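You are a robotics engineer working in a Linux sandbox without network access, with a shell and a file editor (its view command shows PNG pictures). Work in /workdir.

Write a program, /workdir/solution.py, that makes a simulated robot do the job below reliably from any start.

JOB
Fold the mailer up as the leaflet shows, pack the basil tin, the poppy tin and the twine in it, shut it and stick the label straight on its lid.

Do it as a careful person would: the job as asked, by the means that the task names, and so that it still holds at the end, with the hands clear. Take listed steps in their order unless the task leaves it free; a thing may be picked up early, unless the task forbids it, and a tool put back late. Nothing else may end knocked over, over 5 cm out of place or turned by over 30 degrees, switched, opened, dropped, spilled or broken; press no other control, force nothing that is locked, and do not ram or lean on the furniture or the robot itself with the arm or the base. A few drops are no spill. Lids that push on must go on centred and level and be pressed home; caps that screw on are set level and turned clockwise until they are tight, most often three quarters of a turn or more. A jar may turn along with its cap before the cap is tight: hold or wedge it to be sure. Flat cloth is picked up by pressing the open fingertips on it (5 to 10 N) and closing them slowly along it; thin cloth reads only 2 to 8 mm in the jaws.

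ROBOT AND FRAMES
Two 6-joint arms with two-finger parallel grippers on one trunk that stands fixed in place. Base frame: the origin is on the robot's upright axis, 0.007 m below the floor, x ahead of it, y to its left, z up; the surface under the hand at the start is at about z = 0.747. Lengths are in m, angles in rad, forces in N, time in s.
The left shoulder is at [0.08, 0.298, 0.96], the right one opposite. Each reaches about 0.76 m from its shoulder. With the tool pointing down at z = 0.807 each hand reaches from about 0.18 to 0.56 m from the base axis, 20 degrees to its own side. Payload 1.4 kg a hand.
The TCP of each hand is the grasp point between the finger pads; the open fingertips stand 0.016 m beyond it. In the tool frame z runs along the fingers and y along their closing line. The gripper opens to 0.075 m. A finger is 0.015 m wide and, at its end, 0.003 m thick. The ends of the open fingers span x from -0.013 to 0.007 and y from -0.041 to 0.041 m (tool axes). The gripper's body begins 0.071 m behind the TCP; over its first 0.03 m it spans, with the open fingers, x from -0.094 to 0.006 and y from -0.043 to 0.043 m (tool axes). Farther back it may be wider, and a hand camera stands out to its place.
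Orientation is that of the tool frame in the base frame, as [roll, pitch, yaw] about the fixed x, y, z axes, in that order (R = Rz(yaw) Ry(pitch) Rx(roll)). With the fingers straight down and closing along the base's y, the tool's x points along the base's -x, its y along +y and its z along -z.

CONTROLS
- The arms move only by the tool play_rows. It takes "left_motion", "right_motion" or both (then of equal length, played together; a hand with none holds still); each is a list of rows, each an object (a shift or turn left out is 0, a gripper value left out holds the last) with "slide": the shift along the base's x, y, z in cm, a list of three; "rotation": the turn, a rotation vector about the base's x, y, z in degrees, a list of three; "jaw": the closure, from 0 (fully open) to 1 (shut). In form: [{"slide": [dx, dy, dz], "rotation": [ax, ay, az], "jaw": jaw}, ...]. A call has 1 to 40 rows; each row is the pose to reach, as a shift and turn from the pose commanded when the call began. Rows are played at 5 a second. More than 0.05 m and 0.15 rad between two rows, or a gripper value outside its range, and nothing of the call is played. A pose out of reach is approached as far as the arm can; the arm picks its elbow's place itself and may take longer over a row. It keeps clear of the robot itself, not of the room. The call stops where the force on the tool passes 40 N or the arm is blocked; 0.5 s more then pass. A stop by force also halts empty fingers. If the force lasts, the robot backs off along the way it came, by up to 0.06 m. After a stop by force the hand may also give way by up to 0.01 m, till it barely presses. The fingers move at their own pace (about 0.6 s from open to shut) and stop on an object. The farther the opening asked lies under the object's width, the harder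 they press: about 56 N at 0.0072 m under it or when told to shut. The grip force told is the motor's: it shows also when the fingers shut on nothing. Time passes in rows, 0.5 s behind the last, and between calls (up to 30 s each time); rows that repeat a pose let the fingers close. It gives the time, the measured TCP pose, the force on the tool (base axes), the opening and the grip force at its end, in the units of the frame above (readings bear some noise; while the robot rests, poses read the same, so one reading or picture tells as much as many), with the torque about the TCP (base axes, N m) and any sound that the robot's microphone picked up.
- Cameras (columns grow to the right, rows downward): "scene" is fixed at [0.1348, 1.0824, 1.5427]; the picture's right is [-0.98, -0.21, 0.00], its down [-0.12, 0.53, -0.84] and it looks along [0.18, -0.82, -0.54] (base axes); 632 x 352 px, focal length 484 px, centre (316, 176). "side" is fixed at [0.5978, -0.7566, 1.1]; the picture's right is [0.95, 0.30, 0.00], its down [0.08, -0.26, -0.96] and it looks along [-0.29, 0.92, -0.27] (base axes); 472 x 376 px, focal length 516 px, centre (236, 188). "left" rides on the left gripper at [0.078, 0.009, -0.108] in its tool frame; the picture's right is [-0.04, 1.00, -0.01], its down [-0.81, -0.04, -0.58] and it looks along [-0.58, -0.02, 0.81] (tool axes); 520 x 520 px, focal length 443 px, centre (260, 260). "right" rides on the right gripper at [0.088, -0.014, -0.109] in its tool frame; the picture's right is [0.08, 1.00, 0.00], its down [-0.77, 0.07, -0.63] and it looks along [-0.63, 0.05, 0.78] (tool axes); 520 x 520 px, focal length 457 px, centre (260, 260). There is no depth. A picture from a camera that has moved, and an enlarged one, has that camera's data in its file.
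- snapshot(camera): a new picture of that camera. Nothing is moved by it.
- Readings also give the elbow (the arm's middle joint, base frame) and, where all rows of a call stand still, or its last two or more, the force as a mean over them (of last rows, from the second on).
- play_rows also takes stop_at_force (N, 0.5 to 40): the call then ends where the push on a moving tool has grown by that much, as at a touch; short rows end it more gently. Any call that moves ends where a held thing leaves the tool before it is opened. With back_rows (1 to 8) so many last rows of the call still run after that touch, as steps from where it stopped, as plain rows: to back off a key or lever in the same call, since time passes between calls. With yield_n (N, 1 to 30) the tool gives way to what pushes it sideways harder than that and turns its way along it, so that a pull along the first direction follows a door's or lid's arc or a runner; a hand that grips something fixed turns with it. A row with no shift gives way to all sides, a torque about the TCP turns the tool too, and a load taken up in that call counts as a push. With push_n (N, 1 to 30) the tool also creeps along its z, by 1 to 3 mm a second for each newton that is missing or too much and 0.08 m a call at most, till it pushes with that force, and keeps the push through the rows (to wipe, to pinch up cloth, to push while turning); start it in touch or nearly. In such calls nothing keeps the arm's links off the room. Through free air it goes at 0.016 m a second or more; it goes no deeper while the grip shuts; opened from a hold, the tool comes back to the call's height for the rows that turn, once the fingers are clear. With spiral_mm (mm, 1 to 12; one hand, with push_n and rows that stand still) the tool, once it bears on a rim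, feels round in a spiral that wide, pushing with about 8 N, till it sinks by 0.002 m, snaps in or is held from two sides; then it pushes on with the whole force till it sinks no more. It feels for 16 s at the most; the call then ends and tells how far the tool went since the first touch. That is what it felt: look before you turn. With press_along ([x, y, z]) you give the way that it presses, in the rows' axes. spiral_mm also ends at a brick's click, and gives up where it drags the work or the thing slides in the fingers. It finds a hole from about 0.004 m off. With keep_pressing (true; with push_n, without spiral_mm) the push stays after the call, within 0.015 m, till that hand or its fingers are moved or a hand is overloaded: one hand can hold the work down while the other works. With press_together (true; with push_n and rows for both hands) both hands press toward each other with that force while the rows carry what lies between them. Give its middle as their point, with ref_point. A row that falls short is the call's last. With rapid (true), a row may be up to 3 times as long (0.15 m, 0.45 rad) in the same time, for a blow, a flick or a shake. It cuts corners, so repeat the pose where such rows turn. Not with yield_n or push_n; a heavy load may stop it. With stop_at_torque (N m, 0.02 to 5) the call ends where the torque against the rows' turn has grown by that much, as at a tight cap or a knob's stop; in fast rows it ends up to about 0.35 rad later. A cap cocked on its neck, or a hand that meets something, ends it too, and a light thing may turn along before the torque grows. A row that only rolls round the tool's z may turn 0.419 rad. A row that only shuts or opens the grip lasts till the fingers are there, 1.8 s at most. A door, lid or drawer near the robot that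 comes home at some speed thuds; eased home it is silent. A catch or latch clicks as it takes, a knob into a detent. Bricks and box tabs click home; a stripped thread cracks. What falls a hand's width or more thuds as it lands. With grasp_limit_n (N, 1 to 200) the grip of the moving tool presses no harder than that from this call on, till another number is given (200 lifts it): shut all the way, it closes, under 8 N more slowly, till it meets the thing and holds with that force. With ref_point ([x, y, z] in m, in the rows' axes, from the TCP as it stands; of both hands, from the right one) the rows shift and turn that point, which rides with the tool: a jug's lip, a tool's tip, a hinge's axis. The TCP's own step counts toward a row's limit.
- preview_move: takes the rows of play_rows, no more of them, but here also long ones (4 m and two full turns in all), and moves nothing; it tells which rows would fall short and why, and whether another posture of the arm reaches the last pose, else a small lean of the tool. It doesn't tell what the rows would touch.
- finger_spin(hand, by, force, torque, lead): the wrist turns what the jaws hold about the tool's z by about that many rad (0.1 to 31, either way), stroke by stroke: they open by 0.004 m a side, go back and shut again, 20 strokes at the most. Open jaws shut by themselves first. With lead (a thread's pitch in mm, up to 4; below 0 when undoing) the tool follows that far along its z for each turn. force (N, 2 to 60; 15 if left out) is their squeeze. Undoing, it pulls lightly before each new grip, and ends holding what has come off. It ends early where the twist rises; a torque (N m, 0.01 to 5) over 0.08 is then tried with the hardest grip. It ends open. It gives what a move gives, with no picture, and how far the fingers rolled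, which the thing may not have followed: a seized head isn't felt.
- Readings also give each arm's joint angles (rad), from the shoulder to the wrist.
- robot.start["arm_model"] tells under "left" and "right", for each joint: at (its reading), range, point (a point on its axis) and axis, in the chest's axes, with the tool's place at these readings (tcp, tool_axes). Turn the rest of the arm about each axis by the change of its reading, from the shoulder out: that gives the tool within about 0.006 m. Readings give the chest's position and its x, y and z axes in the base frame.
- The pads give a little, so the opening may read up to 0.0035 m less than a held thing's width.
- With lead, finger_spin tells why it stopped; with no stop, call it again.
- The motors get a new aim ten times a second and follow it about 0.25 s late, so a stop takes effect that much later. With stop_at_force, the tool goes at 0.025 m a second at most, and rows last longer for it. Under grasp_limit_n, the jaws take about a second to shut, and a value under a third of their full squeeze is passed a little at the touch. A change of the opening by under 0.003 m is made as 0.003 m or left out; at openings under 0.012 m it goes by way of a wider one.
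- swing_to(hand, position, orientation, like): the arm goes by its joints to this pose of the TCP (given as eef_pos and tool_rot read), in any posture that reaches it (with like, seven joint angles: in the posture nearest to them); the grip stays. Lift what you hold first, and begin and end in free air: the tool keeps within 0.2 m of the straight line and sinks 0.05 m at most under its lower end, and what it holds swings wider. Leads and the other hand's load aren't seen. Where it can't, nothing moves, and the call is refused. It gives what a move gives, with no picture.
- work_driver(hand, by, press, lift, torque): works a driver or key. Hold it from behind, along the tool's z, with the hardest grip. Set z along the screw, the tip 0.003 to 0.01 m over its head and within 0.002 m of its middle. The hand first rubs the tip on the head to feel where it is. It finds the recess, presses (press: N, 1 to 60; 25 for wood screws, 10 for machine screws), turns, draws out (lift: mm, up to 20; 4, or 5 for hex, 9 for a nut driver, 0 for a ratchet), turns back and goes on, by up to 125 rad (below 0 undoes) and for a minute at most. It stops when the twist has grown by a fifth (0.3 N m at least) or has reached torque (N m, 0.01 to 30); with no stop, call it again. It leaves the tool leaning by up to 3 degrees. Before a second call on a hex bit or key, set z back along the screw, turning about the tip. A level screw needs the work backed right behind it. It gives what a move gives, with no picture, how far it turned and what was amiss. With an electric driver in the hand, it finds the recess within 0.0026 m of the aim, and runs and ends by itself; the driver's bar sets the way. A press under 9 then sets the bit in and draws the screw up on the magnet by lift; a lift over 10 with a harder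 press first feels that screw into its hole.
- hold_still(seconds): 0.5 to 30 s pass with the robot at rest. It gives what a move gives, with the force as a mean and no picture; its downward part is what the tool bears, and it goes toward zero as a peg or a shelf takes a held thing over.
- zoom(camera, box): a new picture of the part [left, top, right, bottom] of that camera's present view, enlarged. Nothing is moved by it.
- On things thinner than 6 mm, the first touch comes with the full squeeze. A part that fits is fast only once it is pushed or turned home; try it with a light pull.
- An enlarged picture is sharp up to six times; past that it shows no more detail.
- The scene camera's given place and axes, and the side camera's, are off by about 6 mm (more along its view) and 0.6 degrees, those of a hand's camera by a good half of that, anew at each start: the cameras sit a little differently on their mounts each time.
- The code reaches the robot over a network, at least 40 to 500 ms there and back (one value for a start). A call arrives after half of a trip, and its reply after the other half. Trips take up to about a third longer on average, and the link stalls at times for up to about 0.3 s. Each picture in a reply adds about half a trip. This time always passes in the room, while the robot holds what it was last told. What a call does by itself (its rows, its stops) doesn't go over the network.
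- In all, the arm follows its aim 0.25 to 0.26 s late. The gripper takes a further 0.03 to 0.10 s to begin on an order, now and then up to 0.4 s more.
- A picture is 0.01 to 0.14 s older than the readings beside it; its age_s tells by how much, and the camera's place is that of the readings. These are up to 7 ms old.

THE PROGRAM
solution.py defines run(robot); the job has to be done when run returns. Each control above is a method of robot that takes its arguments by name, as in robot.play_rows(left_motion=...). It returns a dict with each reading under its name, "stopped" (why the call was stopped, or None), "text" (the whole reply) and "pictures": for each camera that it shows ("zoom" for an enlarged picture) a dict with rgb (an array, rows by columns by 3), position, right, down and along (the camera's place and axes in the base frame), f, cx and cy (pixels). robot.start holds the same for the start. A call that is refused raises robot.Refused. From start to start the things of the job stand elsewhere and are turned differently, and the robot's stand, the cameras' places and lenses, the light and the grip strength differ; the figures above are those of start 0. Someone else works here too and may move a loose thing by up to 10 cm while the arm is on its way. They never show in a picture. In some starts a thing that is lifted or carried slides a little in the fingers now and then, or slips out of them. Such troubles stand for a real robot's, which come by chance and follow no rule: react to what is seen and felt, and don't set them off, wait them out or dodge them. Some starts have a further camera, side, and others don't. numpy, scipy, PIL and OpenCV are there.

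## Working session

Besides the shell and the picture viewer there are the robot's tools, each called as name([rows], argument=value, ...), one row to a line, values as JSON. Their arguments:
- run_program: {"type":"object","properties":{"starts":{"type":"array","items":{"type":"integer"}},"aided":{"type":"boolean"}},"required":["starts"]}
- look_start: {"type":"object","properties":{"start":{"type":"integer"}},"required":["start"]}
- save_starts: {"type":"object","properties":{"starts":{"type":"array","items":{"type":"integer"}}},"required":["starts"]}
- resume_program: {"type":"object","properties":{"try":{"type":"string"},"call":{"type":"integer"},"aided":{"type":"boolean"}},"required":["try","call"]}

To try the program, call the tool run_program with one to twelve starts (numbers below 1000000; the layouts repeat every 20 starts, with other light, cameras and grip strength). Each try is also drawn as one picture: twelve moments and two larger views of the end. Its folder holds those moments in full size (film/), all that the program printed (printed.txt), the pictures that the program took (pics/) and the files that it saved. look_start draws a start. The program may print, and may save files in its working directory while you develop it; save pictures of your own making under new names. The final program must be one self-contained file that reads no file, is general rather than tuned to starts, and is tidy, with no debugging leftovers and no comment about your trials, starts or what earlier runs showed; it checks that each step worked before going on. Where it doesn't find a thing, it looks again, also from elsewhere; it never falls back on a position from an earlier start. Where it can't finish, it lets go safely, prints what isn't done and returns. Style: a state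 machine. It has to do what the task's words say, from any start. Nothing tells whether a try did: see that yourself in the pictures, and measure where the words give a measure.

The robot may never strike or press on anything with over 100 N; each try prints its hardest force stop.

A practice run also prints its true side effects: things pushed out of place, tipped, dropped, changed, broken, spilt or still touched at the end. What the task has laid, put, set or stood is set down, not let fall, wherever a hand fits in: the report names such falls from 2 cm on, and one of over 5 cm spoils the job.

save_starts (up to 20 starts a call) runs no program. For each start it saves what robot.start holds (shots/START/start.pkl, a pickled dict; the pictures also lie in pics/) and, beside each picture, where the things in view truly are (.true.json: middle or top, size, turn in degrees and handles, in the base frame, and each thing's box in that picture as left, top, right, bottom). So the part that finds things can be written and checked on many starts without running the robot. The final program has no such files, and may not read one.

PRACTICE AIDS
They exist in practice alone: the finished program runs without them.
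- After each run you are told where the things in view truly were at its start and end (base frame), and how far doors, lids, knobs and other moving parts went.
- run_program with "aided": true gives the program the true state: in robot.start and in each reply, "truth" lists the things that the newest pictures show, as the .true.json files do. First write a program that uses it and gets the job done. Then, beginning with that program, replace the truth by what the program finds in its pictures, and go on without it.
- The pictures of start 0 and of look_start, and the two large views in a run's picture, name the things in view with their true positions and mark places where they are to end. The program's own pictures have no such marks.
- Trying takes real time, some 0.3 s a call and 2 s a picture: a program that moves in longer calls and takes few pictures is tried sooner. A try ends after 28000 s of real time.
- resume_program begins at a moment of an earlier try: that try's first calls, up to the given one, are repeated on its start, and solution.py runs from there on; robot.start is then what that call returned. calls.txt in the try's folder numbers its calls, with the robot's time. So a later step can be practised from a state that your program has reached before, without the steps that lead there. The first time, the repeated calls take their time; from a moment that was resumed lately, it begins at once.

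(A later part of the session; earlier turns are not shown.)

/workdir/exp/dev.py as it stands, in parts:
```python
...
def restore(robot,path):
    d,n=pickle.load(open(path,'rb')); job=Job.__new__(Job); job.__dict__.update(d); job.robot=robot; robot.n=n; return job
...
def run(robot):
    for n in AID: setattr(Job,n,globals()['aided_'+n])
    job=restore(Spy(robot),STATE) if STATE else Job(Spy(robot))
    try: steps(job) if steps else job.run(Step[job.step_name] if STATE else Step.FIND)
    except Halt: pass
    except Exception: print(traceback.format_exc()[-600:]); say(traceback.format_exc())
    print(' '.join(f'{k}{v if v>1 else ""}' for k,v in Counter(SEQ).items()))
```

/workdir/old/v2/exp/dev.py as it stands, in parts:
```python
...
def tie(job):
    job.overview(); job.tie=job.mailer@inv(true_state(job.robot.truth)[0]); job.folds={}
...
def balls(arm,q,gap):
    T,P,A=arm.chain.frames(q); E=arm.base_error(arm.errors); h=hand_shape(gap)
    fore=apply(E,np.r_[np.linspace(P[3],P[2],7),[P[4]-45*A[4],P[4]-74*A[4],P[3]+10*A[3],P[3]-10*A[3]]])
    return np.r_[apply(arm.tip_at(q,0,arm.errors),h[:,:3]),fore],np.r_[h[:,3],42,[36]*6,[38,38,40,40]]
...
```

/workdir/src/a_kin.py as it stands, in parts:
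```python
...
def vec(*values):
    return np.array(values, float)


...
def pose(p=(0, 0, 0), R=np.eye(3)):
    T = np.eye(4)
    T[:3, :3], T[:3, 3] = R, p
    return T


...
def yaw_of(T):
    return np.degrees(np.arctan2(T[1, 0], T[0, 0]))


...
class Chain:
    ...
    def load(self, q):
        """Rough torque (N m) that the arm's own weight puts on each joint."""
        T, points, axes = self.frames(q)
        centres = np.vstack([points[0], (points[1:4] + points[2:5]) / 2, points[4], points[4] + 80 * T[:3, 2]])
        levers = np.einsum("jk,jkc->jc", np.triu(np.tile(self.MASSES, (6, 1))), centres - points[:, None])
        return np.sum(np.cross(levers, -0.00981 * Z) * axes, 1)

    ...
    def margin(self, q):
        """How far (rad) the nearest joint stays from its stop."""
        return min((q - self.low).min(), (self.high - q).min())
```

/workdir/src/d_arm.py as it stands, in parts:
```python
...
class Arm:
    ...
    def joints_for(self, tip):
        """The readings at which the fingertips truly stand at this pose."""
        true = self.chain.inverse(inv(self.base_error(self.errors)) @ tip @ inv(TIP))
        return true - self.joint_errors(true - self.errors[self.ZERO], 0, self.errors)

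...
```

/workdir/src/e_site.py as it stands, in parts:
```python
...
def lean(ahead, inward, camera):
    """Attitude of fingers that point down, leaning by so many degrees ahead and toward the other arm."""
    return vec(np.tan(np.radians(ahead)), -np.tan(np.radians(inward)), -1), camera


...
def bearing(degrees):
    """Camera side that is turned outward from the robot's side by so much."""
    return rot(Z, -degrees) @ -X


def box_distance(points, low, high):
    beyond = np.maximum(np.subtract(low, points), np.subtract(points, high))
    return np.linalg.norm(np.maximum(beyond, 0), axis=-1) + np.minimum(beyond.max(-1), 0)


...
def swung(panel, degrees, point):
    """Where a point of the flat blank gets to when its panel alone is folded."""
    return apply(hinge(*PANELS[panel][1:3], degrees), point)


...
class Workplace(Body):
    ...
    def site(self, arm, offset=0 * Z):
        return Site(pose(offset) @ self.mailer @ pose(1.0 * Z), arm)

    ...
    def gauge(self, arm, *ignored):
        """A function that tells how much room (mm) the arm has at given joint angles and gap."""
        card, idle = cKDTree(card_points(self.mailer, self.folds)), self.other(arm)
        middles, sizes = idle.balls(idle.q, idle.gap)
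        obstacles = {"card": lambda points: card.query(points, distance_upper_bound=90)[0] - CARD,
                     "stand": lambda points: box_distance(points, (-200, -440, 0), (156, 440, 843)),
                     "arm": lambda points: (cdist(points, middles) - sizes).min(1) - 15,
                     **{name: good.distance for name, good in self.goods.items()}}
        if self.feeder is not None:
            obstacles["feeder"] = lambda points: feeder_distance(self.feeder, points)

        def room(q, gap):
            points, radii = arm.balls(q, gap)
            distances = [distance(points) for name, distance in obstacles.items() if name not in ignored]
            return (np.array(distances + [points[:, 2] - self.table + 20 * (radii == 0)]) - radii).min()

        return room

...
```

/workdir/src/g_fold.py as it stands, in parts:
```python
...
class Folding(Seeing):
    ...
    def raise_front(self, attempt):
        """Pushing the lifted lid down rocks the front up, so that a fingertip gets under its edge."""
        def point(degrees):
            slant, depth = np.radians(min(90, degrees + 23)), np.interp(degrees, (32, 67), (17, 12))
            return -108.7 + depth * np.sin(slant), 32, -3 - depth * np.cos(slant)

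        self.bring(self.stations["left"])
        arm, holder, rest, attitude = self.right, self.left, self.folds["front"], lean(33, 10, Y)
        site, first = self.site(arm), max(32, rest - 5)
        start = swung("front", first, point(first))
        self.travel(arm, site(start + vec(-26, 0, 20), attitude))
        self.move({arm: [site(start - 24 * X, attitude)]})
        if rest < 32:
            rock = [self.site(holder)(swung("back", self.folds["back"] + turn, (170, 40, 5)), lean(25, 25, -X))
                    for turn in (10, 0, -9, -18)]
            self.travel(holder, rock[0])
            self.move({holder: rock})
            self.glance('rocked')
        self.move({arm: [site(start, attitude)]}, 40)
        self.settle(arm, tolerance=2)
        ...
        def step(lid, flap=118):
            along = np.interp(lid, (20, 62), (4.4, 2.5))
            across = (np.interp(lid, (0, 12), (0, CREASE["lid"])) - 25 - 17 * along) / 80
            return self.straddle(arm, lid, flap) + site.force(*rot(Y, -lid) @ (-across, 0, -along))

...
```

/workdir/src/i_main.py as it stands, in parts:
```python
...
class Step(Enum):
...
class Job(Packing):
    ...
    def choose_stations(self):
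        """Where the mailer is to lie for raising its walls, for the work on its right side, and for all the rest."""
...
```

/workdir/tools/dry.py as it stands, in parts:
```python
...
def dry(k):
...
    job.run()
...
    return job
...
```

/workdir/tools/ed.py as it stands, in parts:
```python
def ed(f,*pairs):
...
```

```bash
cd /workdir && cat src/h_pack.py src/i_main.py exp/dev.py
```

```text
# ---------------------------------------------------- packing and labelling

# Where each thing goes in the mailer, and how far the fingers lean there to pass between the front wall and the lid.
BERTHS = {"basil tin": (vec(11, -46, 0), 43), "poppy tin": (vec(11, 46, 0), 43), "twine": (vec(-19, 0, 0), 27)}
LABEL_PLACE = pose((0, -17, 54.8))


class Packing(Folding):
    def grip(self, foot, tilt, heading, lift=0.0):
        """Fingertip pose for a drum that stands on this point."""
        turn = rot(Z, heading)
        return pose(foot + turn @ (tilt / 7, 0, 5 + tilt / 18 + lift), turn @ pointing(*lean(tilt, 0, -X)))

    def best_grip(self, name, foot, tilts):
        """The easiest grip of a thing at this point: its ease, tilt and heading."""
        arm, room, options = self.left, self.gauge(self.left, name), []
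        for tilt, heading in product(tilts, range(-135, 136, 15)):
            waypoints = [(self.grip(foot, tilt, heading, lift), OPEN) for lift in (0, 40)]
            ease = min(15, self.ease(arm, waypoints, room))
            if ease > -20:
                points, radii = arm.balls(arm.joints_for(waypoints[0][0]), OPEN)
                ahead = (points[:, 0] + radii - 0.3 * (points[:, 2] - self.table)).max()
                ease = min(ease, max(600, foot[0] + 45) - ahead)
            options.append((ease - abs(heading) / 30, ease, tilt, heading))
        return max(options, key=lambda option: option[0])[1:]

    def foot(self, name):
        return vec(*self.goods[name].top[:2], self.table)

    def find_again(self, name):
        """Looks at a thing from near by, and further afield if it has gone."""
        for _ in range(2):
            if name not in self.goods:
                self.find_goods([name])
            picture = self.view(self.left, self.goods[name].top, 230)
            del self.goods[name]
            self.spot_goods(picture)
            if name in self.goods:
                return
        raise Trouble(f"the {name} is not to be seen")

    def pick_up(self, name, tilt, heading):
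        arm, foot, radius = self.left, self.foot(name), self.goods[name].radius
        self.travel(arm, (self.grip(foot, tilt, heading, 40), OPEN))
        self.move({arm: [self.grip(foot, tilt, heading, 18)]})
        self.settle(arm, tolerance=2)
        self.move({arm: [self.grip(foot, tilt, heading)]}, 40)
        self.settle(arm, tolerance=2, tries=2)
        self.move({arm: [0.0] * 4}, grasp_limit_n=20)
        self.trace(f'{name} tilt {tilt} heading {heading} gap {arm.gap:.1f} of {2 * radius:.1f} short {arm.short().round()}')
        self.glance('gripped')
        if not -9 < arm.gap - 2 * radius < 5:
            self.move({arm: [OPEN, OPEN, self.grip(foot, tilt, heading, 40)]})
            raise Trouble(f"the fingers missed the {name}")
        del self.goods[name]
        around = [foot + rot(Z, degrees) @ (radius - 10, 0, 10) for degrees in range(0, 360, 60)]
        arm.carrying = [(*point, 10) for point in apply(inv(arm.goal), around)]
        self.move({arm: [self.grip(foot, tilt, heading, 35)]})

    def set_down(self, name, foot, tilt, heading, height):
        arm = self.left
        self.travel(arm, (self.grip(foot, tilt, heading, height), 0.0), 120)
        self.settle(arm, tolerance=2)
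        width, arm.carrying = arm.gap, []
        if width < 25:
            raise Trouble(f"the {name} slipped out of the fingers")
        self.move({arm: [self.grip(foot, tilt, heading, 8)]}, 50)
        self.settle(arm, tolerance=2, tries=1)
        self.move({arm: [self.grip(foot, tilt, heading), -1.5 * Z]}, 30)
        self.trace(f'{name} down, short {arm.short().round()}')
        self.glance('down')
        self.goods[name] = Good(foot + 20 * Z, width / 2 + 1)
        self.move({arm: [0 * Z] + [width + 7] * 3}, grasp_limit_n=200)
        self.move({arm: [self.grip(foot, tilt, heading, height)]})

    def park(self, name, zones):
        """Moves a thing to a free place outside the zones, where it is easy to take again."""
        self.find_again(name)
        ease, tilt, heading = self.best_grip(name, self.foot(name), (20, 35, 45, 5, -18))
        others = [good for other, good in self.goods.items() if other != name]
        places = [vec(x, y, self.table) for x, y in product(range(350, 561, 35), range(250, 581, 30))]
        for place in sorted(places, key=lambda place: place[1] + 0.3 * abs(place[0] - 470)):
            if zone_distance(zones, place) < 35 or any(good.distance(place[None]) < 65 for good in others):
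                continue
            there, later = (self.best_grip(name, place, [t]) for t in (tilt, BERTHS[name][1]))
            if min(ease, there[0], later[0]) > 0:
                self.pick_up(name, tilt, heading)
                return self.set_down(name, place, *there[1:], 35)
        raise Trouble(f"the {name} can't be moved aside ({ease})")

    def packed(self, name):
        return name in self.goods and np.all(np.abs(apply(inv(self.mailer), self.goods[name].top)) < (45, 85, 50))

    def pack(self, name):
        berth, tilt = BERTHS[name]
        self.travel(self.right, self.rest(self.right))
        self.find_again(name)
        ease, _, heading = self.best_grip(name, self.foot(name), [tilt])
        if ease < 2:
            return self.park(name, [apply(self.mailer, LEFT_ROOM)])
        self.pick_up(name, tilt, heading)
        self.set_down(name, apply(self.mailer, berth + CARD / 2 * Z), tilt, yaw_of(self.mailer), 70)
        self.find_again(name)

    def take_label(self):
        """Peels the label off the feeder by its near end. Gives the fingertips' pose in the label's frame."""
        arm, target = self.right, self.mailer @ LABEL_PLACE
        self.travel(self.left, self.site(self.left)((10, 190, 150), lean(0, 30, Y), OPEN))
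        self.spot_label(self.view(arm, self.feeder[:3, 3], 230))
        room, label, options = self.gauge(arm, "feeder", "arm"), self.feeder, []
        places = (label, -70, 30), (label, -31, 1), (label, -15, 70), (target, -15, 75), (target, -60, 25), (target, -27, 22)
        for camera, swivel in product((-Y, Y), range(-30, 36, 5)):
            R = rot(Y, 32) @ rot(Z, swivel) @ pointing(X, camera)
            ease = self.ease(arm, [(frame @ pose((x, 0, z), R), 24) for frame, x, z in places], room)
            options.append((min(12, ease) - abs(swivel) / 10, R, swivel, camera))
        _, R, swivel, camera = max(options, key=lambda option: option[0])

        def at(x, z):
            return label @ pose((x, 0, z), R)

        self.travel(arm, (at(-70, 40), 40.0))
        self.move({arm: [at(-70, 15), (at(-52, 1), 24.0)]})
        self.settle(arm)
        self.move({arm: [at(-31, 1)]}, 40)
        self.settle(arm)
        self.move({arm: [12.0, (at(-31, 3), 6.0), (at(-31, 5), 0.0), 0.0, 0.0]}, grasp_limit_n=40)
        self.trace(f'label swivel {swivel} {camera[1]} gap {arm.gap:.1f}')
        self.move({arm: [at(x, z) for x, z in ((-30, 8), (-27, 20), (-20, 35), (-15, 55), (-15, 80))]}, 20)
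        arm.carrying = [(*apply(inv(at(0, 0)) @ label, rot(Y, 38) @ (x, y, 0)), 12) for x, y in product((20, 62), (-18, 18))]
        return pose(R=R)

    def stick_label(self, attempt):
        arm, helper = self.right, self.left
        target = self.mailer @ LABEL_PLACE
        grip, site = self.take_label(), Site(target, helper)

        def at(x, z):
            return target @ pose((x, 0, z)) @ grip

        self.travel(arm, (at(-15, 75), 0.0), 120)
        self.settle(arm)
        self.check_label(self.look(helper))
        for x, z in (-15, 55), (-15, 41), (-22, 26), (-27, 10):
            self.move({arm: [at(x, z)]}, 25)
            self.settle(arm, tries=2)
        arm.carrying = []
        self.move({helper: [site((18, 70, 60), SIDEWAYS, 30), site((20, 0, 15), SIDEWAYS, 30)]}, 150)
        self.move({helper: [site((20, 0, 3), SIDEWAYS, 30), -10 * Z]}, 30)
        self.move({arm: [8.0, 8.0]})
        self.move({arm: [at(-34, 10), at(-43, 12), at(-60, 25)]}, 20)
        self.move({arm: [pose((30, -160, 60)) @ arm.goal]}, 120)
        self.release(helper, 10)
        for x, y in product((0, -30, 30), (-16, 16)):
            above = site((x, y, 12), lean(0, 12, Y))
            self.move({helper: [above, site((x, y, 3), lean(0, 12, Y)), -10 * Z, 0 * Z, above]}, 80)
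        self.release(helper)
        self.labelled = True


# ------------------------------------------------------- the state machine

# The room that the left hand needs beside the mailer, and that which has to be free of the feeder at each station.
LEFT_ROOM = np.array([(-120, 0, 0), (-120, 255, 0), (-35, 293, 0), (35, 293, 0), (270, 243, 0), (270, 0, 0)])
RIGHT_ROOM = {"walls": [(-125, 0), (-125, -268), (68, -268), (68, -170), (225, -155), (280, -95), (280, 0)],
              "left": [(-125, 0), (-125, -268), (68, -268), (68, -165), (110, -160), (175, -150),
                       (235, -95), (235, 0)],
              "right": [(-140, 0), (-140, -378), (92, -378), (92, -245), (142, -245), (142, 0)]}


class Step(Enum):
    FIND = "finding the things"
    CLEAR = "making room beside the blank"
    SQUARE = "laying the blank square"
    LIFT = "lifting the lid off the table"
    FRONT = "raising the front wall"
    BACK = "raising the back wall"
    RIGHT_EARS = "folding the right ears in"
    LEFT_EARS = "folding the left ears in"
    LEFT_SIDE = "closing the left side"
    RIGHT_SIDE = "closing the right side"
    BASIL = "packing the basil tin"
    POPPY = "packing the poppy tin"
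    TWINE = "packing the twine"
    WING = "folding the lid's right wing in"
    SHUT = "shutting the lid"
    LABEL = "sticking the label on"
    DONE = "done"


class Job(Packing):
    def __init__(self, robot):
        super().__init__(robot)
        self.stations, self.labelled = None, False

    def choose_stations(self):
        """Where the mailer is to lie for raising its walls, for the work on its right side, and for all the rest."""
        x, y, z = self.mailer[:3, 3]
        feeder = apply(self.feeder, surface([(-43, -30), (-20, -60), (100, -60), (100, 60), (-20, 60), (-43, 30)], 6))

        def nearest(name, wish, ahead, turning):
            def cost(station):
                crowding = within(RIGHT_ROOM[name], apply(inv(station), feeder)).sum()
                return 12 * crowding + abs(station[1, 3] - wish) + turning * abs(yaw_of(station))

            return min((pose((ahead(side), side, z), rot(Z, yaw)) for side, yaw in product(range(-20, 131, 5), range(0, -16, -3))),
                       key=cost)

        walls = nearest("walls", np.clip(y, -15, 20), lambda side: np.clip(x - abs(side - y) / 2, 332, 355), 12)
        left = nearest("left", min(walls[1, 3], 20), lambda side: 372, 30)
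        self.stations = {"walls": walls, "left": left, "right": nearest("right", left[1, 3], lambda side: 372, 6)}

    def find(self, attempt):
        self.find_things(attempt)
        self.choose_stations()

    def zones(self):
        """Outlines on the table that the blank and the left hand will pass over."""
        card = np.vstack([apply(mailer, BLANK_RIM[0][::10]) for mailer in (self.mailer, self.stations["walls"])])
        return [card] + [apply(station, LEFT_ROOM) for station in self.stations.values()]

    def in_the_way(self):
        names = [name for name, good in self.goods.items() if zone_distance(self.zones(), good.top) < good.radius]
        return sorted(names, key=lambda name: -self.best_grip(name, self.foot(name), (20, 45))[0])

    def square(self, attempt):
        self.bring(self.stations["walls"])
        for arm in self.arms:
            self.travel(self.other(arm), self.rest(self.other(arm)))
            self.calibrate(arm, CALIBRATION_VIEWS[1:])
        self.squared = True

    squared = False

    def closed(self, side):
        outer, top, inner = (self.folds[f"{side} {part}"] for part in ("outer", "top", "inner"))
        return outer > 80 and outer + top + inner > 255

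    def ears_in(self, side):
        return min(self.folds[side + " front ear"], self.folds[side + " back ear"]) >= EAR_IN

    def plan(self):
        """For each step: what does it, what shows that it is done, and how often it may be tried."""
        left, right, folds = self.left, self.right, self.folds
        return {
            Step.FIND: (self.find, lambda: self.stations, 3),
            Step.CLEAR: (lambda _: self.park(self.in_the_way()[0], self.zones()), lambda: not self.in_the_way(), 8),
            Step.SQUARE: (self.square, lambda: self.squared, 5),
            Step.FRONT: (self.raise_front, lambda: folds["front"] > 62, 8),
            Step.LIFT: (self.lift_back, lambda: folds["back"] > 22, 9),
            Step.BACK: (self.raise_back, lambda: folds["back"] > 65, 4),
            Step.LEFT_EARS: (lambda _: self.fold_ears(left), lambda: self.ears_in("left"), 4),
            Step.RIGHT_EARS: (lambda _: self.fold_ears(right), lambda: self.ears_in("right"), 4),
            Step.LEFT_SIDE: (lambda _: self.close_side(left), lambda: self.closed("left"), 1),
            Step.RIGHT_SIDE: (lambda _: self.close_side(right), lambda: self.closed("right"), 1),
            **{step: (lambda _, name=name: self.pack(name), partial(self.packed, name), 5)
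               for step, name in zip((Step.BASIL, Step.POPPY, Step.TWINE), GOODS)},
            Step.WING: (self.bend_right_wing, lambda: folds["right wing"] > 80, 2),
            Step.SHUT: (self.shut_lid, lambda: folds["back"] + folds["lid"] > 174, 1),
            Step.LABEL: (self.stick_label, lambda: self.labelled, 1),
        }

    def let_go(self):
        """Stops pressing, opens the fingers and draws them back."""
        for arm in self.arms:
            arm.carrying = []
            self.move({arm: [0 * Z, min(OPEN, arm.gap + 16)]})
        for arm in self.arms:
            self.travel(arm, self.rest(arm))

    def run(self, step=Step.FIND):
        steps, attempts = list(Step), Counter()
        while step is not Step.DONE:
            act, done, limit = self.plan()[step]
            if done():
                step = steps[steps.index(step) + 1]
            elif attempts[step] == limit:
                print("Not done:", "; ".join(later.value for later in steps[steps.index(step):-1]))
                break
            else:
                self.checkpoint(step, attempts[step])
                try:
                    act(attempts[step])
                    if step is not Step.FIND and step is not Step.CLEAR:
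                        self.survey()
                except (Trouble, self.robot.Refused) as trouble:
                    print(f"Trouble in {step.value}: {trouble}")
                    self.let_go()
                    self.survey()
                attempts[step] += 1
        self.let_go()


def run(robot):
    Job(robot).run()


import pickle, os, time, sys, zlib, copy, traceback
np.set_printoptions(precision=1,suppress=True,linewidth=200)
STATE=None; GLANCE='^$'; VIEW=['scene',(0,0,70),400]; STOP=None; AID=('measure','spot_goods','spot_label','check_label'); LOG=[]; steps=None; DRY=False
def say(*a):
    with open('trace.txt','a') as f: print(*a,file=f)
class Spy:
    """development wrapper: counts calls, keeps truth"""
    def __init__(s,robot): s.r=robot; s.start=robot.start; s.Refused=robot.Refused; s.n=0; s.seen={}; s.t=0
    @property
    def truth(s): return list(s.seen.values())
    def __getattr__(s,name):
        def f(**k):
            r=getattr(s.r,name)(**k); s.n+=1; s.t=r.get('time',s.t)
            if name in('zoom','snapshot'):
                s.seen.update({t['name']:t for t in r.get('truth') or []})
                if 'heard' in r['text']: say('  [%d]'%s.n,r['text'])
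            else:
                s.seen={}
                extra=[l for l in r['text'].split('\n') if not l.startswith(('time','left_','right_','chest','left joints','right joints'))]
                if extra: say('  [%d]'%s.n,extra)
            return r
        return f
def save(job,tag):
    r=job.robot; job.robot=None
    pickle.dump((job.__dict__,r.n),open(f'state_{r.n}_{tag}.pkl','wb')); job.robot=r
def restore(robot,path):
    d,n=pickle.load(open(path,'rb')); job=Job.__new__(Job); job.__dict__.update(d); job.robot=robot; robot.n=n; return job
for _c in (Arm,Chain,Picture,Good):
    _c.__module__='__main__'; setattr(sys.modules['__main__'],_c.__name__,_c)
def peek(job,cam,P,w):
    if not hasattr(job,'_pk'): job._pk={}
    if cam in('left','right'):
        a=getattr(job,cam); p=job._pk[cam]=job._pk.get(cam) or job.look(a); p.pose=a.tip@a.mount@nudge(a.errors[a.MOUNT])
    if cam not in job._pk: job._pk[cam]=Picture(job.robot.snapshot(camera=cam)['pictures'][cam])
    p=job._pk[cam]; P=apply(job.mailer,P); u=p.project(P); h=w*p.f/np.linalg.norm(P-p.pose[:3,3])/2
    job.robot.zoom(camera=cam,box=[int(v) for v in (*np.clip(u-h,0,p.size-10),*np.clip(u+h,10,p.size))])
TN={'front wall':'front','back wall':'back','lid':'lid','tuck flap':'flap'}
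for _s in('left','right'): TN.update({_s+' front ear':_s+' front ear',_s+' back ear':_s+' back ear',_s+' outer wall':_s+' outer',_s+' wall top':_s+' top',_s+' inner wall':_s+' inner',_s+' lid wing':_s+' wing'})
CEN={'floor':(0,0,0),'front':(-81.3,0,0),'back':(81.7,0,0),'lid':(161.5,0,0)}
for _n,_s in(('left',1),('right',-1)):
    for _k,_v in{'front ear':(-80.2,123.5),'back ear':(80.1,123.5),'inner':(0,192.2),'outer':(0,131),'top':(0,161.9),'wing':(162.2,112.1)}.items(): CEN[f'{_n} {_k}']=(_v[0],_s*_v[1],0)
def true_state(T):
    folds={TN[t['name'][7:]]:t['now'] for t in T if t['name'][7:] in TN}; C={TN[t['name'][7:]]:t['centre'] for t in T if t['name'][7:] in TN}
    m=[t for t in T if t['name']=='mailer']
    for t in T if m else []:
        n=TN.get(t['name'][7:],''); wall=n.split()[1] if n.endswith('ear') else None
        if wall and wall not in folds and not m[0]['tilt']:
            a=rot(Z,-m[0]['yaw']-90)@t['axis']*(1 if n[0]=='l' else -1); folds[wall]=np.degrees(np.arctan2(a[2]*(1 if wall=='back' else -1),a[0]))
    if not m: return None,folds
    C['floor']=m[0]['centre']; P=panel_poses(folds)
    def known(n): return n=='floor' or (n in folds and known(PANELS[n][0]))
    N=[n for n in C if known(n) and n in CEN]
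    A=np.array([apply(P[n],CEN[n]) for n in N]); B=1000*np.array([C[n] for n in N]); yaw=np.radians(m[0]['yaw']+90)
    if len(N)>2:
        a=(A-A.mean(0))[:,:2]@[1,1j]; b=(B-B.mean(0))[:,:2]@[1,1j]; yaw=np.clip(np.angle((b*a.conj()).sum()),yaw-.009,yaw+.009)
    R=rotvec(yaw*Z); return pose(B.mean(0)-R@A.mean(0),R),folds

def abbr(k): return ''.join(w[0] for w in k.split()).upper()+('l' if k=='flap' else 'loor' if k=='floor' else '')
def log(job,kind,pictures,**k):
    def light(p): p=copy.copy(p); p.rgb=cv2.imencode('.png',p.rgb)[1]; return p
    def arm(a): a=copy.copy(a); a.sights=a.fingers=[]; return a
    with open('log.pkl','ab') as f: pickle.dump(dict(kind=kind,n=job.robot.n,step=job.step_name,pictures=[light(p) for p in pictures],arms=[arm(a) for a in job.arms],mailer=job.mailer,folds=dict(job.folds),goods=dict(job.goods),feeder=job.feeder,tie=getattr(job,'tie',None),truth=job.robot.truth,**k),f)
def tell(job,tag):
    M,f=true_state(job.robot.truth)
    d=np.eye(4) if M is None else inv(job.mailer)@job.tie@M; shown=job.__dict__.setdefault('shown',{}); ch={k:v for k,v in f.items() if abs(v-shown.get(k,0))>1.5}; shown.update(ch)
    tilt=[t['tilt'] for t in job.robot.truth if t['name']=='mailer']
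    say(' ',tag,'[%d]'%job.robot.n,'d',d[:3,3].round().astype(int),'%.1f'%yaw_of(d),'tilt%s'%tilt if tilt!=[0] else '',' '.join(abbr(k)+'=%.0f'%v for k,v in ch.items()))
    return M,f
def trace(job,tag,cond=True):
    if cond: say('   ',tag)
def glance(job,tag):
    if re.search(GLANCE,job.step_name+' '+tag): peek(job,*VIEW); tell(job,tag)
class Halt(BaseException): pass
def checkpoint(job,step,attempt):
    job.step_name=step.name; save(job,step.name); say(f'{step.name} #{attempt} call {job.robot.n} t {job.robot.t:.0f}'); SEQ.append(step.name)
    if step.name==STOP: raise Halt
SEQ=[]
def aided_measure(job,pictures):
    pictures=pictures+[job.overview(card_points(job.mailer,job.folds)[:,None]+30*np.r_[np.eye(3),-np.eye(3)])]
    log(job,'measure',pictures); M,f=tell(job,'survey')
    if M is not None: job.mailer=job.tie@M; job.mailer[2,3]=job.z0
    job.folds.update(f)
def aided_spot_goods(job,picture):
    log(job,'goods',[picture])
    for t in job.robot.truth:
        if t['name'] in GOODS: job.goods[t['name']]=Good(apply(job.tie,1000*vec(*t['centre'][:2],t['foot_top_z'][1])),500*t['size'][0])
def aided_spot_label(job,picture):
    log(job,'label',[picture])
    for t in job.robot.truth:
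        if t['name']=='label': job.feeder=job.tie@pose(1000*np.array(t['centre']),rot(Z,t['yaw']+90))
def aided_check_label(job,picture): log(job,'held',[picture,job.look(job.right)])
_find=Job.find_mailer
def find_mailer(job):
    _find(job); job.z0=job.mailer[2,3]
    if job.robot.truth: job.tie=job.mailer@inv(true_state(job.robot.truth)[0])
Job.find_mailer,Job.trace,Job.glance,Job.checkpoint=find_mailer,trace,glance,checkpoint
def run(robot):
    for n in AID: setattr(Job,n,globals()['aided_'+n])
    job=restore(Spy(robot),STATE) if STATE else Job(Spy(robot))
    try: steps(job) if steps else job.run(Step[job.step_name] if STATE else Step.FIND)
    except Halt: pass
    except Exception: print(traceback.format_exc()[-600:]); say(traceback.format_exc())
    print(' '.join(f'{k}{v if v>1 else ""}' for k,v in Counter(SEQ).items()))
```

```bash
cd /workdir && cat tools/dry.py tools/ed.py last dryall tools/lay.py tools/load.py; ls runs | tail -8; ls runs/068_start11; tail -30 runs/068_start11/trace.txt | cut -c1-400; tail -5 runs/068_start11/calls.txt | cut -c1-200
```

```text
# kinematic rehearsal of the whole job on saved layouts
import glob,sys,os
os.chdir('/tmp')
for f in sorted(glob.glob('/workdir/src/*.py'))+['/workdir/exp/dev.py','/workdir/tools/lay.py']: exec(compile(open(f).read(),f,'exec'))
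VERB=os.environ.get('V'); FOOT={'left':[],'right':[]}
say=lambda *a: print(*a) if VERB else None
class Fake:
    class Refused(Exception): pass
    def __init__(s,k): s.start=pickle.load(open(f'/workdir/shots/{k}/start.pkl','rb')); s.n=s.t=0; s.k=k
    def snapshot(s,camera): return s.start
def card_green_at(*a): return .3
finger_edges=sight_blank=lambda *a:None
lim=lambda n: -8 if 'hands' in n or 'tin' in n else 0
_jn=Arm.joints_near; DEV={}
def jn(a,T):
    q=_jn(a,T); k=SEQ[-1]+a.side[0]; DEV[k]=max(DEV.get(k,0),np.degrees(apart(a.tip_at(q,0,a.errors),T)[1])); return q
Arm.joints_near=jn
class DryJob(Job):
    def find_mailer(s):
        s.move({a:[s.rest(a)] for a in s.arms},200); s.mailer=true_state(list(LAY[s.robot.k].values()))[0]
    def measure(s,p): pass
    def check_label(s,p): pass
    def glance(s,t): pass
    def settle(s,*a,**k): pass
    def look(s,a): a.mount=np.eye(4); return s.scene_view
    def spot_label(s,p): s.feeder=lab(s.robot.k)
    def find_again(s,n): s.view(s.left,s.goods[n].top,230)
    def spot_goods(s,p):
        for n in GOODS: t=LAY[s.robot.k][n]; s.goods[n]=Good(1000*vec(*t['centre'][:2],t['foot_top_z'][1]),500*t['size'][0])
    def pick_up(s,n,*a): s.width=2*s.goods[n].radius; s.target=n; Job.pick_up(s,n,*a)
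    def set_down(s,n,f,*a): Job.set_down(s,n,f,*a); s.width=0; s.target=None; s.notes.append(f'{n[0]}{f[:2].round().astype(int)}') if s.step_name=='CLEAR' or a[-1]<50 else 0
    def checkpoint(s,step,k): s.step_name=step.name; say(step.name); SEQ.append(step.name)
    def play(s,aims,**k):
        s.robot.n+=1; s.robot.t+=.7; worst={}
        for step in zip(*aims.values()):
            s.robot.t+=.2
            for arm,(q,gap) in zip(aims,step): arm.q=q; arm.gap_aim=gap; arm.gap=max(gap,s.width); arm.slack=0*q
            if s.mailer is None: continue
            for arm in aims:
                p,r=arm.balls(arm.q,arm.gap); o=s.other(arm); b,rb=o.balls(o.q,o.gap)
                d=dict(joint=arm.chain.margin(arm.q+arm.bend(arm.q)@arm.push)*100,hands=(cdist(p,b)-r[:,None]-rb).min()-15,stand=(box_distance(p,(-200,-440,0),(156,440,843))-r).min(),table=(p[:,2]-r)[r>10].min()-s.table)
                if s.feeder is not None and s.step_name!='LABEL': d['feeder']=(feeder_distance(s.feeder,p)-r).min()
                d.update({n:(g.distance(p)-r).min() for n,g in s.goods.items() if n!=s.target})
                for n,v in d.items(): worst[arm.side[0]+':'+n]=min(v,worst.get(arm.side[0]+':'+n,99))
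                fr=[f.name for f in traceback.extract_stack()]
                if 'travel' not in fr and 'drag' not in fr and s.step_name in('FRONT','LIFT','BACK','LEFT_EARS','RIGHT_EARS','LEFT_SIDE','RIGHT_SIDE','WING','SHUT'):
                    m=apply(inv(s.mailer),p); FOOT[arm.side].append((s.step_name,m,r))
        w=' '.join(f'{n}={v:.0f}' for n,v in worst.items() if v<lim(n))
        if w: s.bad.setdefault(s.step_name+'/'+[f for f in fr if f not in('move','play','work')][-1],[]).append({n:v for n,v in worst.items() if v<lim(n)})
Arm.lead=lambda a,q,w,p:q; Arm.short=lambda a:0*Z
def dry(k):
    job=DryJob(Fake(k)); job.width=0; job.target=None; job.notes=[]; job.bad={}; SEQ.clear(); DEV.clear()
    job.run()
    print(k,*['%d,%d,%d'%(*T[:2,3],round(yaw_of(T))) for T in job.stations.values()],*job.notes,*['%s~%d'%kv for kv in DEV.items() if kv[1]>3],' '.join(f'{k}{v}' for k,v in Counter(SEQ).items() if v>1))
    if job.bad: print('    ',' | '.join(n+' '+' '.join(f'{k}={min(d.get(k,99) for d in L):.0f}' for k in {k for d in L for k in d}) for n,L in job.bad.items()))
    return job
if __name__=='__main__':
    for k in map(int,sys.argv[1:]): dry(k)
    pickle.dump(FOOT,open('/tmp/foot.pkl','wb'))
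def ed(f,*pairs):
    p='/workdir/'+(f if '/' in f else [x for x in __import__('glob').glob('src/%s_*.py'%f,root_dir='/workdir')][0]); s=open(p).read()
    for a,b in zip(pairs[::2],pairs[1::2]):
        if isinstance(a,tuple):
            i=s.index(a[0]); j=s.index(a[1],i+1) if a[1] else len(s); s=s[:i]+b+s[j:]
        else:
            assert s.count(a)==1,(s.count(a),a); s=s.replace(a,b)
    open(p,'w').write(s)
#!/bin/bash
# last COLS WIDTH [sed line selection e.g. '2p;5,7p'] [pattern] [run]: montage of a run's pictures
cd /workdir; R=${5:-$(ls -d runs/* | tail -1)}
python3 tools/mont.py v/a.png $1 $2 $(ls $R/pics/*.png | grep -v /000_ | grep -E "${4:-zoom}" | sed -n "${3:-p}")
#!/bin/bash
cd /workdir; export OMP_NUM_THREADS=1; (python3 tools/dry.py 0 1 2 3 4 5 6 7 8 9 > /tmp/a.txt 2>&1 &  python3 tools/dry.py 10 11 12 13 14 15 16 17 18 19 > /tmp/b.txt 2>&1; wait); cat /tmp/a.txt /tmp/b.txt | sed 's/;.*//' | cut -c1-220 | awk '!s[$0]++'
import json,glob
LAY={}
for s in range(20):
    o={}
    for f in glob.glob(f'/workdir/shots/{s}/pics/*.true.json'):
        for t in json.load(open(f))['things']: o[t['name']]=t
    LAY[s]=o
def lab(s): t=LAY[s]['label']; return pose(1000*np.array(t['centre']),rot(Z,t['yaw']+90))
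import glob,sys,pickle,json,os
sys.path.insert(0,'/workdir/tools')
for f in sorted(glob.glob('/workdir/src/*.py')): exec(compile(open(f).read(),f,'exec'))
from plot import plot,grid
from mont import mont
np.set_printoptions(precision=2,suppress=True,linewidth=200)
def rd(r,h): return pose(np.array(r[h+'_eef_pos'])*1000,Rotation.from_euler('xyz',r[h+'_tool_rot']).as_matrix())
TN={'front wall':'front','back wall':'back','lid':'lid'}
for s in('left','right'): TN.update({s+' front ear':s+' front ear',s+' back ear':s+' back ear',s+' outer wall':s+' outer',s+' wall top':s+' top',s+' inner wall':s+' inner',s+' lid wing':s+' wing'})
def true_flat(truth):
    C={'mailer':(0,0),'mailer front wall':(-81.3,0),'mailer back wall':(81.7,0),'mailer lid':(161.5,0)}
    for n,s in(('left',1),('right',-1)):
        for k,v in{'front ear':(-80.2,123.5),'back ear':(80.1,123.5),'inner wall':(0,192.2),'outer wall':(0,131),'wall top':(0,161.9),'lid wing':(162.2,112.1)}.items(): C[f'mailer {n} {k}']=(v[0],s*v[1])
    A=np.array([C[t['name']] for t in truth if t['name'] in C]); B=1000*np.array([t['centre'] for t in truth if t['name'] in C])
    a=(A-A.mean(0))@[1,1j]; b=(B-B.mean(0))[:,:2]@[1,1j]; R=rotvec(np.angle((b*a.conj()).sum())*Z)
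    return pose(B.mean(0)-R@np.r_[A.mean(0),0],R)
def loadpic(f):
    p=json.load(open(f[:-4]+'.json')); p['rgb']=cv2.imread(f)[:,:,::-1].copy(); return Picture(p)
061_start11
062_start11
063_start11
064_start11
065_start11
067_start0
067_start11
068_start11
calls.txt
film
film.png
log.pkl
pics
printed.txt
solution.py
state_123_LIFT.pkl
state_138_LIFT.pkl
state_154_FRONT.pkl
state_176_FRONT.pkl
state_188_FRONT.pkl
state_200_FRONT.pkl
state_212_FRONT.pkl
state_224_FRONT.pkl
state_236_FRONT.pkl
state_248_FRONT.pkl
trace.txt
LIFT #1 call 138 t 326
    under [-7. -8. -0.]
    back 25:2.1/10 50:4.1/-0 78:4.0/-7 35:0.0/0
  survey [154] d [0 0 0] -0.2  B=34
FRONT #0 call 154 t 373
    dragged [array([-10.,   0.,  -4.]), array([-9.,  2., -7.])]
  survey [164] d [ 6 -1  0] 0.4  B=31
  [165] ["right hand out of reach, approached as far as the arm can: row 10 (row 10: the arm would meet the robot's body; short by 0.003 m and 0.017 rad)"]
  survey [176] d [0 0 0] -0.0  
FRONT #1 call 176 t 429
  [177] ["right hand out of reach, approached as far as the arm can: row 21 (row 21: the arm would meet the robot's body; short by 0.015 m and 0.0 rad)"]
  survey [188] d [0 0 0] -0.0  
FRONT #2 call 188 t 466
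  [189] ["right hand out of reach, approached as far as the arm can: row 21 (row 21: the arm would meet the robot's body; short by 0.011 m and 0.0 rad)"]
  survey [200] d [0 0 0] -0.0  
FRONT #3 call 200 t 505
  [201] ["right hand out of reach, approached as far as the arm can: row 21 (row 21: the arm would meet the robot's body; short by 0.013 m and 0.0 rad)"]
  survey [212] d [0 0 0] -0.0  
FRONT #4 call 212 t 543
  [213] ["right hand out of reach, approached as far as the arm can: row 10 (row 10: the arm would meet the robot's body; short by 0.003 m and 0.017 rad)"]
  survey [224] d [0 0 0] -0.0  
FRONT #5 call 224 t 578
  [225] ["right hand out of reach, approached as far as the arm can: row 21 (row 21: the arm would meet the robot's body; short by 0.01 m and 0.0 rad)"]
  survey [236] d [0 0 0] -0.0  
FRONT #6 call 236 t 616
  [237] ["right hand out of reach, approached as far as the arm can: row 21 (row 21: the arm would meet the robot's body; short by 0.013 m and 0.0 rad)"]
  survey [248] d [0 0 0] -0.0  
FRONT #7 call 248 t 654
  [249] ["right hand out of reach, approached as far as the arm can: row 21 (row 21: the arm would meet the robot's body; short by 0.013 m and 0.0 rad)"]
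  survey [260] d [0 0 0] -0.0  
260 693.2 s zoom
261 694.8 s play_rows
262 696.1 s play_rows
263 701.9 s play_rows
264 707.3 s play_rows
```

```bash
cd /workdir && sed -n 150,166p runs/068_start11/calls.txt; cat > /tmp/t.py <<'E'
exec(open('/workdir/tools/load.py').read()); exec(open('/workdir/exp/dev.py').read())
class R: pass
j=restore(R(),'/workdir/runs/068_start11/state_176_FRONT.pkl'); a=j.right
print(j.mailer[:3,3],yaw_of(j.mailer),j.tie[:3,3],a.errors[:12])
def point(degrees):
    slant, depth = np.radians(min(90, degrees + 23)), np.interp(degrees, (32, 67), (17, 12))
    return -108.7 + depth * np.sin(slant), 32, -3 - depth * np.cos(slant)
start=swung('front',32,point(32)); print(start)
for att in ((33,10,Y),(25,10,Y),(25,25,Y),(20,35,Y),(15,40,Y),(25,35,bearing(120)),(33,30,bearing(120))):
  for off in (-24,0):
    T,g=j.site(a)(start+off*X,lean(*att)); q=a.joints_for(T)
    e=a.errors; p0,r=a.balls(q,0); a.errors=0*e; p,r=a.balls(q,0); a.errors=e
    d=box_distance(p,(-200,-440,0),(156,440,843))-r;d0=box_distance(p0,(-200,-440,0),(156,440,843))-r; i=d.argmin(); print(att[:2],off,q,round(a.margin(T),2),d.min().round(),d0.min().round(),p[i],r[i],i-len(p), (p[:,0]-r).min().round(), p[(p[:,0]-r).argmin()])
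E
python3 /tmp/t.py; cat tools/probe.py | head -30
```

```text
150 367.6 s play_rows
151 372.6 s play_rows
152 373.0 s snapshot
153 373.7 s snapshot
154 374.4 s zoom
155 377.7 s play_rows
156 381.7 s play_rows
157 383.6 s play_rows
158 386.0 s play_rows
159 387.5 s play_rows
160 390.4 s play_rows
161 393.4 s play_rows
162 393.9 s snapshot
163 394.5 s snapshot
164 395.2 s zoom
165 398.7 s play_rows
166 399.9 s swing_to
[378.1 -15.6 744.9] 0.3594086699387179 [ 9.  -7.2  1.9] [ 1.  -6.2  2.4  0.   0.   0.   0.  -0.  -0.  -0.   0.  -0.1]
[-95.3  32.   10.8]
(33, 10) -24 [ 1.2  0.5  2.4 -0.1  0.4 -0.4] 0.65 2.0 6.0 [188.1 -24.9 856.1] 33.0 -18 73.0 [ 108.5 -170.  1195.7]
(33, 10) 0 [ 1.1  0.5  2.4 -0.1  0.4 -0.5] 0.67 22.0 27.0 [199.3 -28.  877.6] 33.0 -17 84.0 [ 119.9 -170.1 1193.5]
(25, 10) -24 [ 1.1  0.4  2.4  0.   0.3 -0.4] 0.69 18.0 19.0 [186.2 -56.7 817.7] 12.0 -19 79.0 [ 114.9 -180.5 1199.3]
(25, 10) 0 [ 1.1  0.5  2.3  0.   0.3 -0.5] 0.73 41.0 43.0 [226.8 -25.8 865.4] 33.0 -18 90.0 [ 126.  -179.7 1196.5]
(25, 25) -24 [ 1.1  0.3  2.6 -0.3  0.1 -0.6] 0.45 13.0 14.0 [180.7  -8.1 842.5] 12.0 -35 76.0 [ 112.2 -205.5 1208.9]
(25, 25) 0 [ 1.   0.4  2.6 -0.3  0.1 -0.6] 0.5 36.0 38.0 [204.3  -7.6 842.8] 12.0 -35 87.0 [ 123.2 -204.  1206.3]
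(20, 35) -24 [ 0.9  0.3  2.7 -0.5 -0.1 -0.6] 0.34 21.0 25.0 [188.5 -45.4 844.8] 12.0 -31 84.0 [ 120.2 -218.2 1211. ]
(20, 35) 0 [ 0.9  0.3  2.6 -0.5 -0.2 -0.7] 0.41 44.0 47.0 [210.3 -29.1 855.3] 12.0 -35 95.0 [ 131.4 -217.1 1208.3]
(15, 40) -24 [ 0.8  0.3  2.7 -0.6 -0.3 -0.6] 0.32 29.0 34.0 [196.7 -56.2 850.7] 12.0 -31 93.0 [ 129.3 -223.2 1210.4]
(15, 40) 0 [ 0.8  0.4  2.7 -0.5 -0.3 -0.7] 0.4 53.0 58.0 [220.5 -55.7 850.9] 12.0 -31 104.0 [ 140.4 -222.6 1207.6]
(25, 35) -24 [ 1.1  0.4  2.8 -0.7  0.  -1.1] 0.25 -18.0 -15.0 [150.  -47.9 822.6] 12.0 -35 83.0 [ 119.1 -197.  1204.8]
(25, 35) 0 [ 1.   0.4  2.7 -0.7 -0.  -1.1] 0.3 5.0 9.0 [173.5 -47.4 822.8] 12.0 -35 95.0 [ 130.7 -198.9 1202.9]
(33, 30) -24 [ 1.2  0.4  2.8 -0.7  0.3 -1. ] 0.3 -24.0 -21.0 [144.4 -32.6 808.8] 12.0 -35 75.0 [ 110.6 -178.3 1199.1]
(33, 30) 0 [ 1.1  0.5  2.7 -0.7  0.2 -1. ] 0.34 -0.0 3.0 [167.8 -32.1 809. ] 12.0 -35 87.0 [ 123.5 -179.8 1197.2]
import re,pickle,collections
exec(open('/workdir/solution.py').read())
class N: pass
job=restore(N(),'/workdir/runs/021_start11/state_cal.pkl'); L,R=job.arms
for a in job.arms: a.errors=a.errors*0
D=pickle.load(open('/workdir/runs/031_start11/probe.pkl','rb'))
print(collections.Counter(re.sub(r'[\d.]+','#',t)[:90] for _,_,t in D[:160]))
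out=[]
for A,B,t in D[160:]:
    m=re.search(r"row 2: the arm would meet the robot's body; short by ([\d.]+) m and ([\d.]+)",t)
    if not m or 'row 1' in t: continue
    T=pose(float(m[1])*1000*X)@B[1]; p,r=balls(R,R.chain.inverse(T),75)
    d=np.hypot(np.maximum(p[:,0]-160,0),np.maximum(p[:,2]-845,0))+np.minimum(0,np.maximum(p[:,0]-160,p[:,2]-845))-r; k=d.argmin()
    out.append((int(k),int(d[k]),int(p[k,0]),int(p[k,2]),float(m[2])))
print(sorted(out),len(p))
C=[]
for A,B,t in D[:160]:
    m=re.search(r"row 2: the arm would meet the other arm; short by ([\d.]+) m and ([\d.]+)",t)
    if not m or 'row 1' in t or float(m[2])>0.01: continue
    T=pose(float(m[1])*1000*unit((B[0]-B[1])[:3,3]))@B[1]; C.append((L.chain.inverse(A[1]),R.chain.inverse(T)))
def part(k): return 'finger' if k<152 else 'body' if k<172 else 'wrist' if k<175 else 'boom' if k<178 else 'cam' if k==178 else 'fore'
res=collections.defaultdict(list)
for qa,qb in C:
    (a,ra),(b,rb)=balls(L,qa,75),balls(R,qb,75); d=np.linalg.norm(a[:,None]-b,axis=2)-ra[:,None]-rb; i,j=np.unravel_index(d.argmin(),d.shape)
    res[tuple(sorted((part(i),part(j))))].append(int(d.min()))
for k,v in res.items(): print(k,sorted(v))
```

```bash
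cd /workdir && python3 - <<'E'
exec(open('tools/ed.py').read())
ed('e','(156, 440, 843)','(170, 440, 850)')
ed('tools/dry.py','(156,440,843)','(174,440,853)')
ed('i','lambda side: 372, 30)','lambda side: 392, 30)','lambda side: 372, 6)','lambda side: 392, 6)')
ed('h','pose((30, -160, 60))','pose((0, -160, 60))')
E
time ./dryall
```

```text
0 332,15,0 392,15,0 392,55,-6 b[490 370] t[385 400] CLEAR2 LIFT2
     FRONT/raise_front r:stand=-0 | RIGHT_EARS/sweep l:hands=-10 r:hands=-10 | LEFT_EARS/sweep l:hands=-10 r:hands=-10
1 355,15,0 392,85,0 392,95,-12 b[525 400] t[420 430] p[490 490] BACKl~4 LEFT_EARSl~13 LEFT_SIDEr~4 CLEAR3 LIFT2
     FRONT/raise_front r:stand=-2 | RIGHT_EARS/sweep l:hands=-10 r:hands=-10 | LEFT_EARS/sweep l:hands=-10 r:hands=-10
2 341,-10,0 392,5,0 392,115,0 p[525 430] t[420 460] b[490 520] CLEAR3 LIFT2
     BACK/travel r:feeder=-15 | BACK/hold r:feeder=-7 | BACK/sweep r:feeder=-3 | BACK/raise_back r:feeder=-3 | BACK/release r:feeder=-23 | RIGHT_EARS/sweep l:hands=-10 r:hands=-10 | LEFT_EARS/sweep l:hands=-10 r:hands=-1
3 355,-15,0 392,-15,0 392,-15,0 b[455 310] p[560 310] t[350 340] CLEAR3 LIFT2
     FRONT/raise_front r:stand=-5 | RIGHT_EARS/sweep l:hands=-10 r:hands=-10 | LEFT_EARS/sweep l:hands=-10 r:hands=-10
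4 332,20,0 392,20,0 392,20,0 b[525 340] LIFT2
     FRONT/raise_front r:stand=-3 | RIGHT_EARS/sweep l:hands=-10 r:hands=-10 | LEFT_EARS/sweep l:hands=-10 r:hands=-10
5 346,-15,0 392,-15,0 392,10,-6 b[455 340] p[350 340] CLEAR2 LIFT2
     FRONT/raise_front r:stand=-4 | RIGHT_EARS/sweep l:hands=-10 r:hands=-10 | LEFT_EARS/sweep l:hands=-10 r:hands=-10
6 347,80,0 392,75,0 392,75,0 t[420 430] BACKl~3 LEFT_EARSl~12 LEFT_SIDEr~3 LIFT2
     FRONT/raise_front r:stand=-1 | RIGHT_EARS/sweep l:hands=-10 r:hands=-10 | LEFT_EARS/sweep l:hands=-10 r:hands=-10
7 332,-15,0 392,-15,0 392,-15,0 b[455 310] p[560 310] t[350 340] LABELr~8 CLEAR3 LIFT2
8 332,35,0 392,50,0 392,125,-15 b[525 430] p[420 460] t[490 520] LEFT_EARSl~7 RIGHT_SIDEl~3 CLEAR3 LIFT2
     FRONT/raise_front r:stand=-5 | BACK/hold r:feeder=-5 | BACK/sweep r:feeder=-5 | BACK/raise_back r:feeder=-5 | BACK/release r:feeder=-5 | RIGHT_EARS/sweep l:hands=-10 r:hands=-10 | LEFT_EARS/sweep l:hands=-10 r:hands
9 332,40,0 392,125,0 392,130,-15 b[560 430] p[455 460] BACKl~7 LEFT_EARSl~21 LEFT_SIDEr~7 RIGHT_SIDEl~4 SHUTr~3 CLEAR2 LIFT2
10 355,15,0 392,35,0 392,45,-12 t[455 370] p[560 340] b[350 370] LEFT_EARSl~4 CLEAR2 LIFT2 BASIL2
     FRONT/raise_front r:stand=-7 | RIGHT_EARS/sweep l:hands=-10 r:hands=-10 | LEFT_EARS/sweep l:hands=-10 r:hands=-10
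11 339,-15,0 392,-15,0 392,-15,0 p[455 310] t[455 310] LIFT2 TWINE2
     FRONT/raise_front r:stand=-3 | RIGHT_EARS/sweep l:hands=-10 r:hands=-10 | LEFT_EARS/sweep l:hands=-10 r:hands=-10 | LABEL/stick_label l:hands=-20
12 332,-15,0 392,-15,0 392,65,-6 b[525 370] p[420 400] t[455 310] CLEAR2 LIFT2 TWINE2
13 332,-15,0 392,-15,0 392,-15,0 b[455 310] t[350 340] CLEAR2 LIFT2
14 355,20,0 392,20,0 392,80,0 b[490 400] p[385 430] t[560 460] CLEAR3 LIFT2
15 332,50,0 392,50,0 392,85,-15 t[560 370] p[455 430] LEFT_EARSl~7 CLEAR2 LIFT2
16 332,85,0 392,130,-6 392,130,-15 b[560 430] p[455 460] BACKl~14 LEFT_EARSl~27 LEFT_SIDEr~4 RIGHT_SIDEl~4 WINGl~4 SHUTl~8 CLEAR2 LIFT2
     FRONT/raise_front r:stand=-3 | RIGHT_EARS/fold_ears r:feeder=-0 | RIGHT_EARS/sweep l:hands=-10 r:hands=-10 | LEFT_EARS/sweep l:hands=-10 r:hands=-10 | LABEL/stick_label l:hands=-9
17 355,-10,0 392,-10,0 392,40,0 b[525 370] p[420 370] t[455 460] CLEAR3 LIFT2
18 335,-5,0 392,-5,0 392,-5,-3 p[525 310] t[420 340] b[490 400] CLEAR3 LIFT2
19 332,-15,0 392,-15,0 392,30,0 p[525 340] b[420 370] t[490 430] LABELr~8 CLEAR3 LIFT2
real	2m37.166s
user	5m7.954s
sys	0m1.591s
```

```bash
cd /workdir && python3 - <<'E'
exec(open('tools/ed.py').read())
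ed('g','start + vec(-26, 0, 20)','start + vec(-22, 0, 20)','start - 24 * X','start - 22 * X','lean(33, 10, Y)','lean(32, 8, Y)')
ed('exp/dev.py',"if step.name==STOP: raise Halt","if step.name==STOP or attempt>=TRIES.get(step.name,9): raise Halt","SEQ=[]","SEQ=[]; TRIES={}")
E
cat > exp/e40.py <<'E'
def steps(job):
    job.choose_stations(); job.run(Step[job.step_name])
E
E=e40 ./mk "STATE='/workdir/runs/068_start11/state_154_FRONT.pkl'; GLANCE='^FRONT|^BACK'; VIEW=['side',(20,0,50),420]; STOP='RIGHT_EARS'; TRIES={'FRONT':2,'BACK':1}"
```

```text
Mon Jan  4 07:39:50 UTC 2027
```

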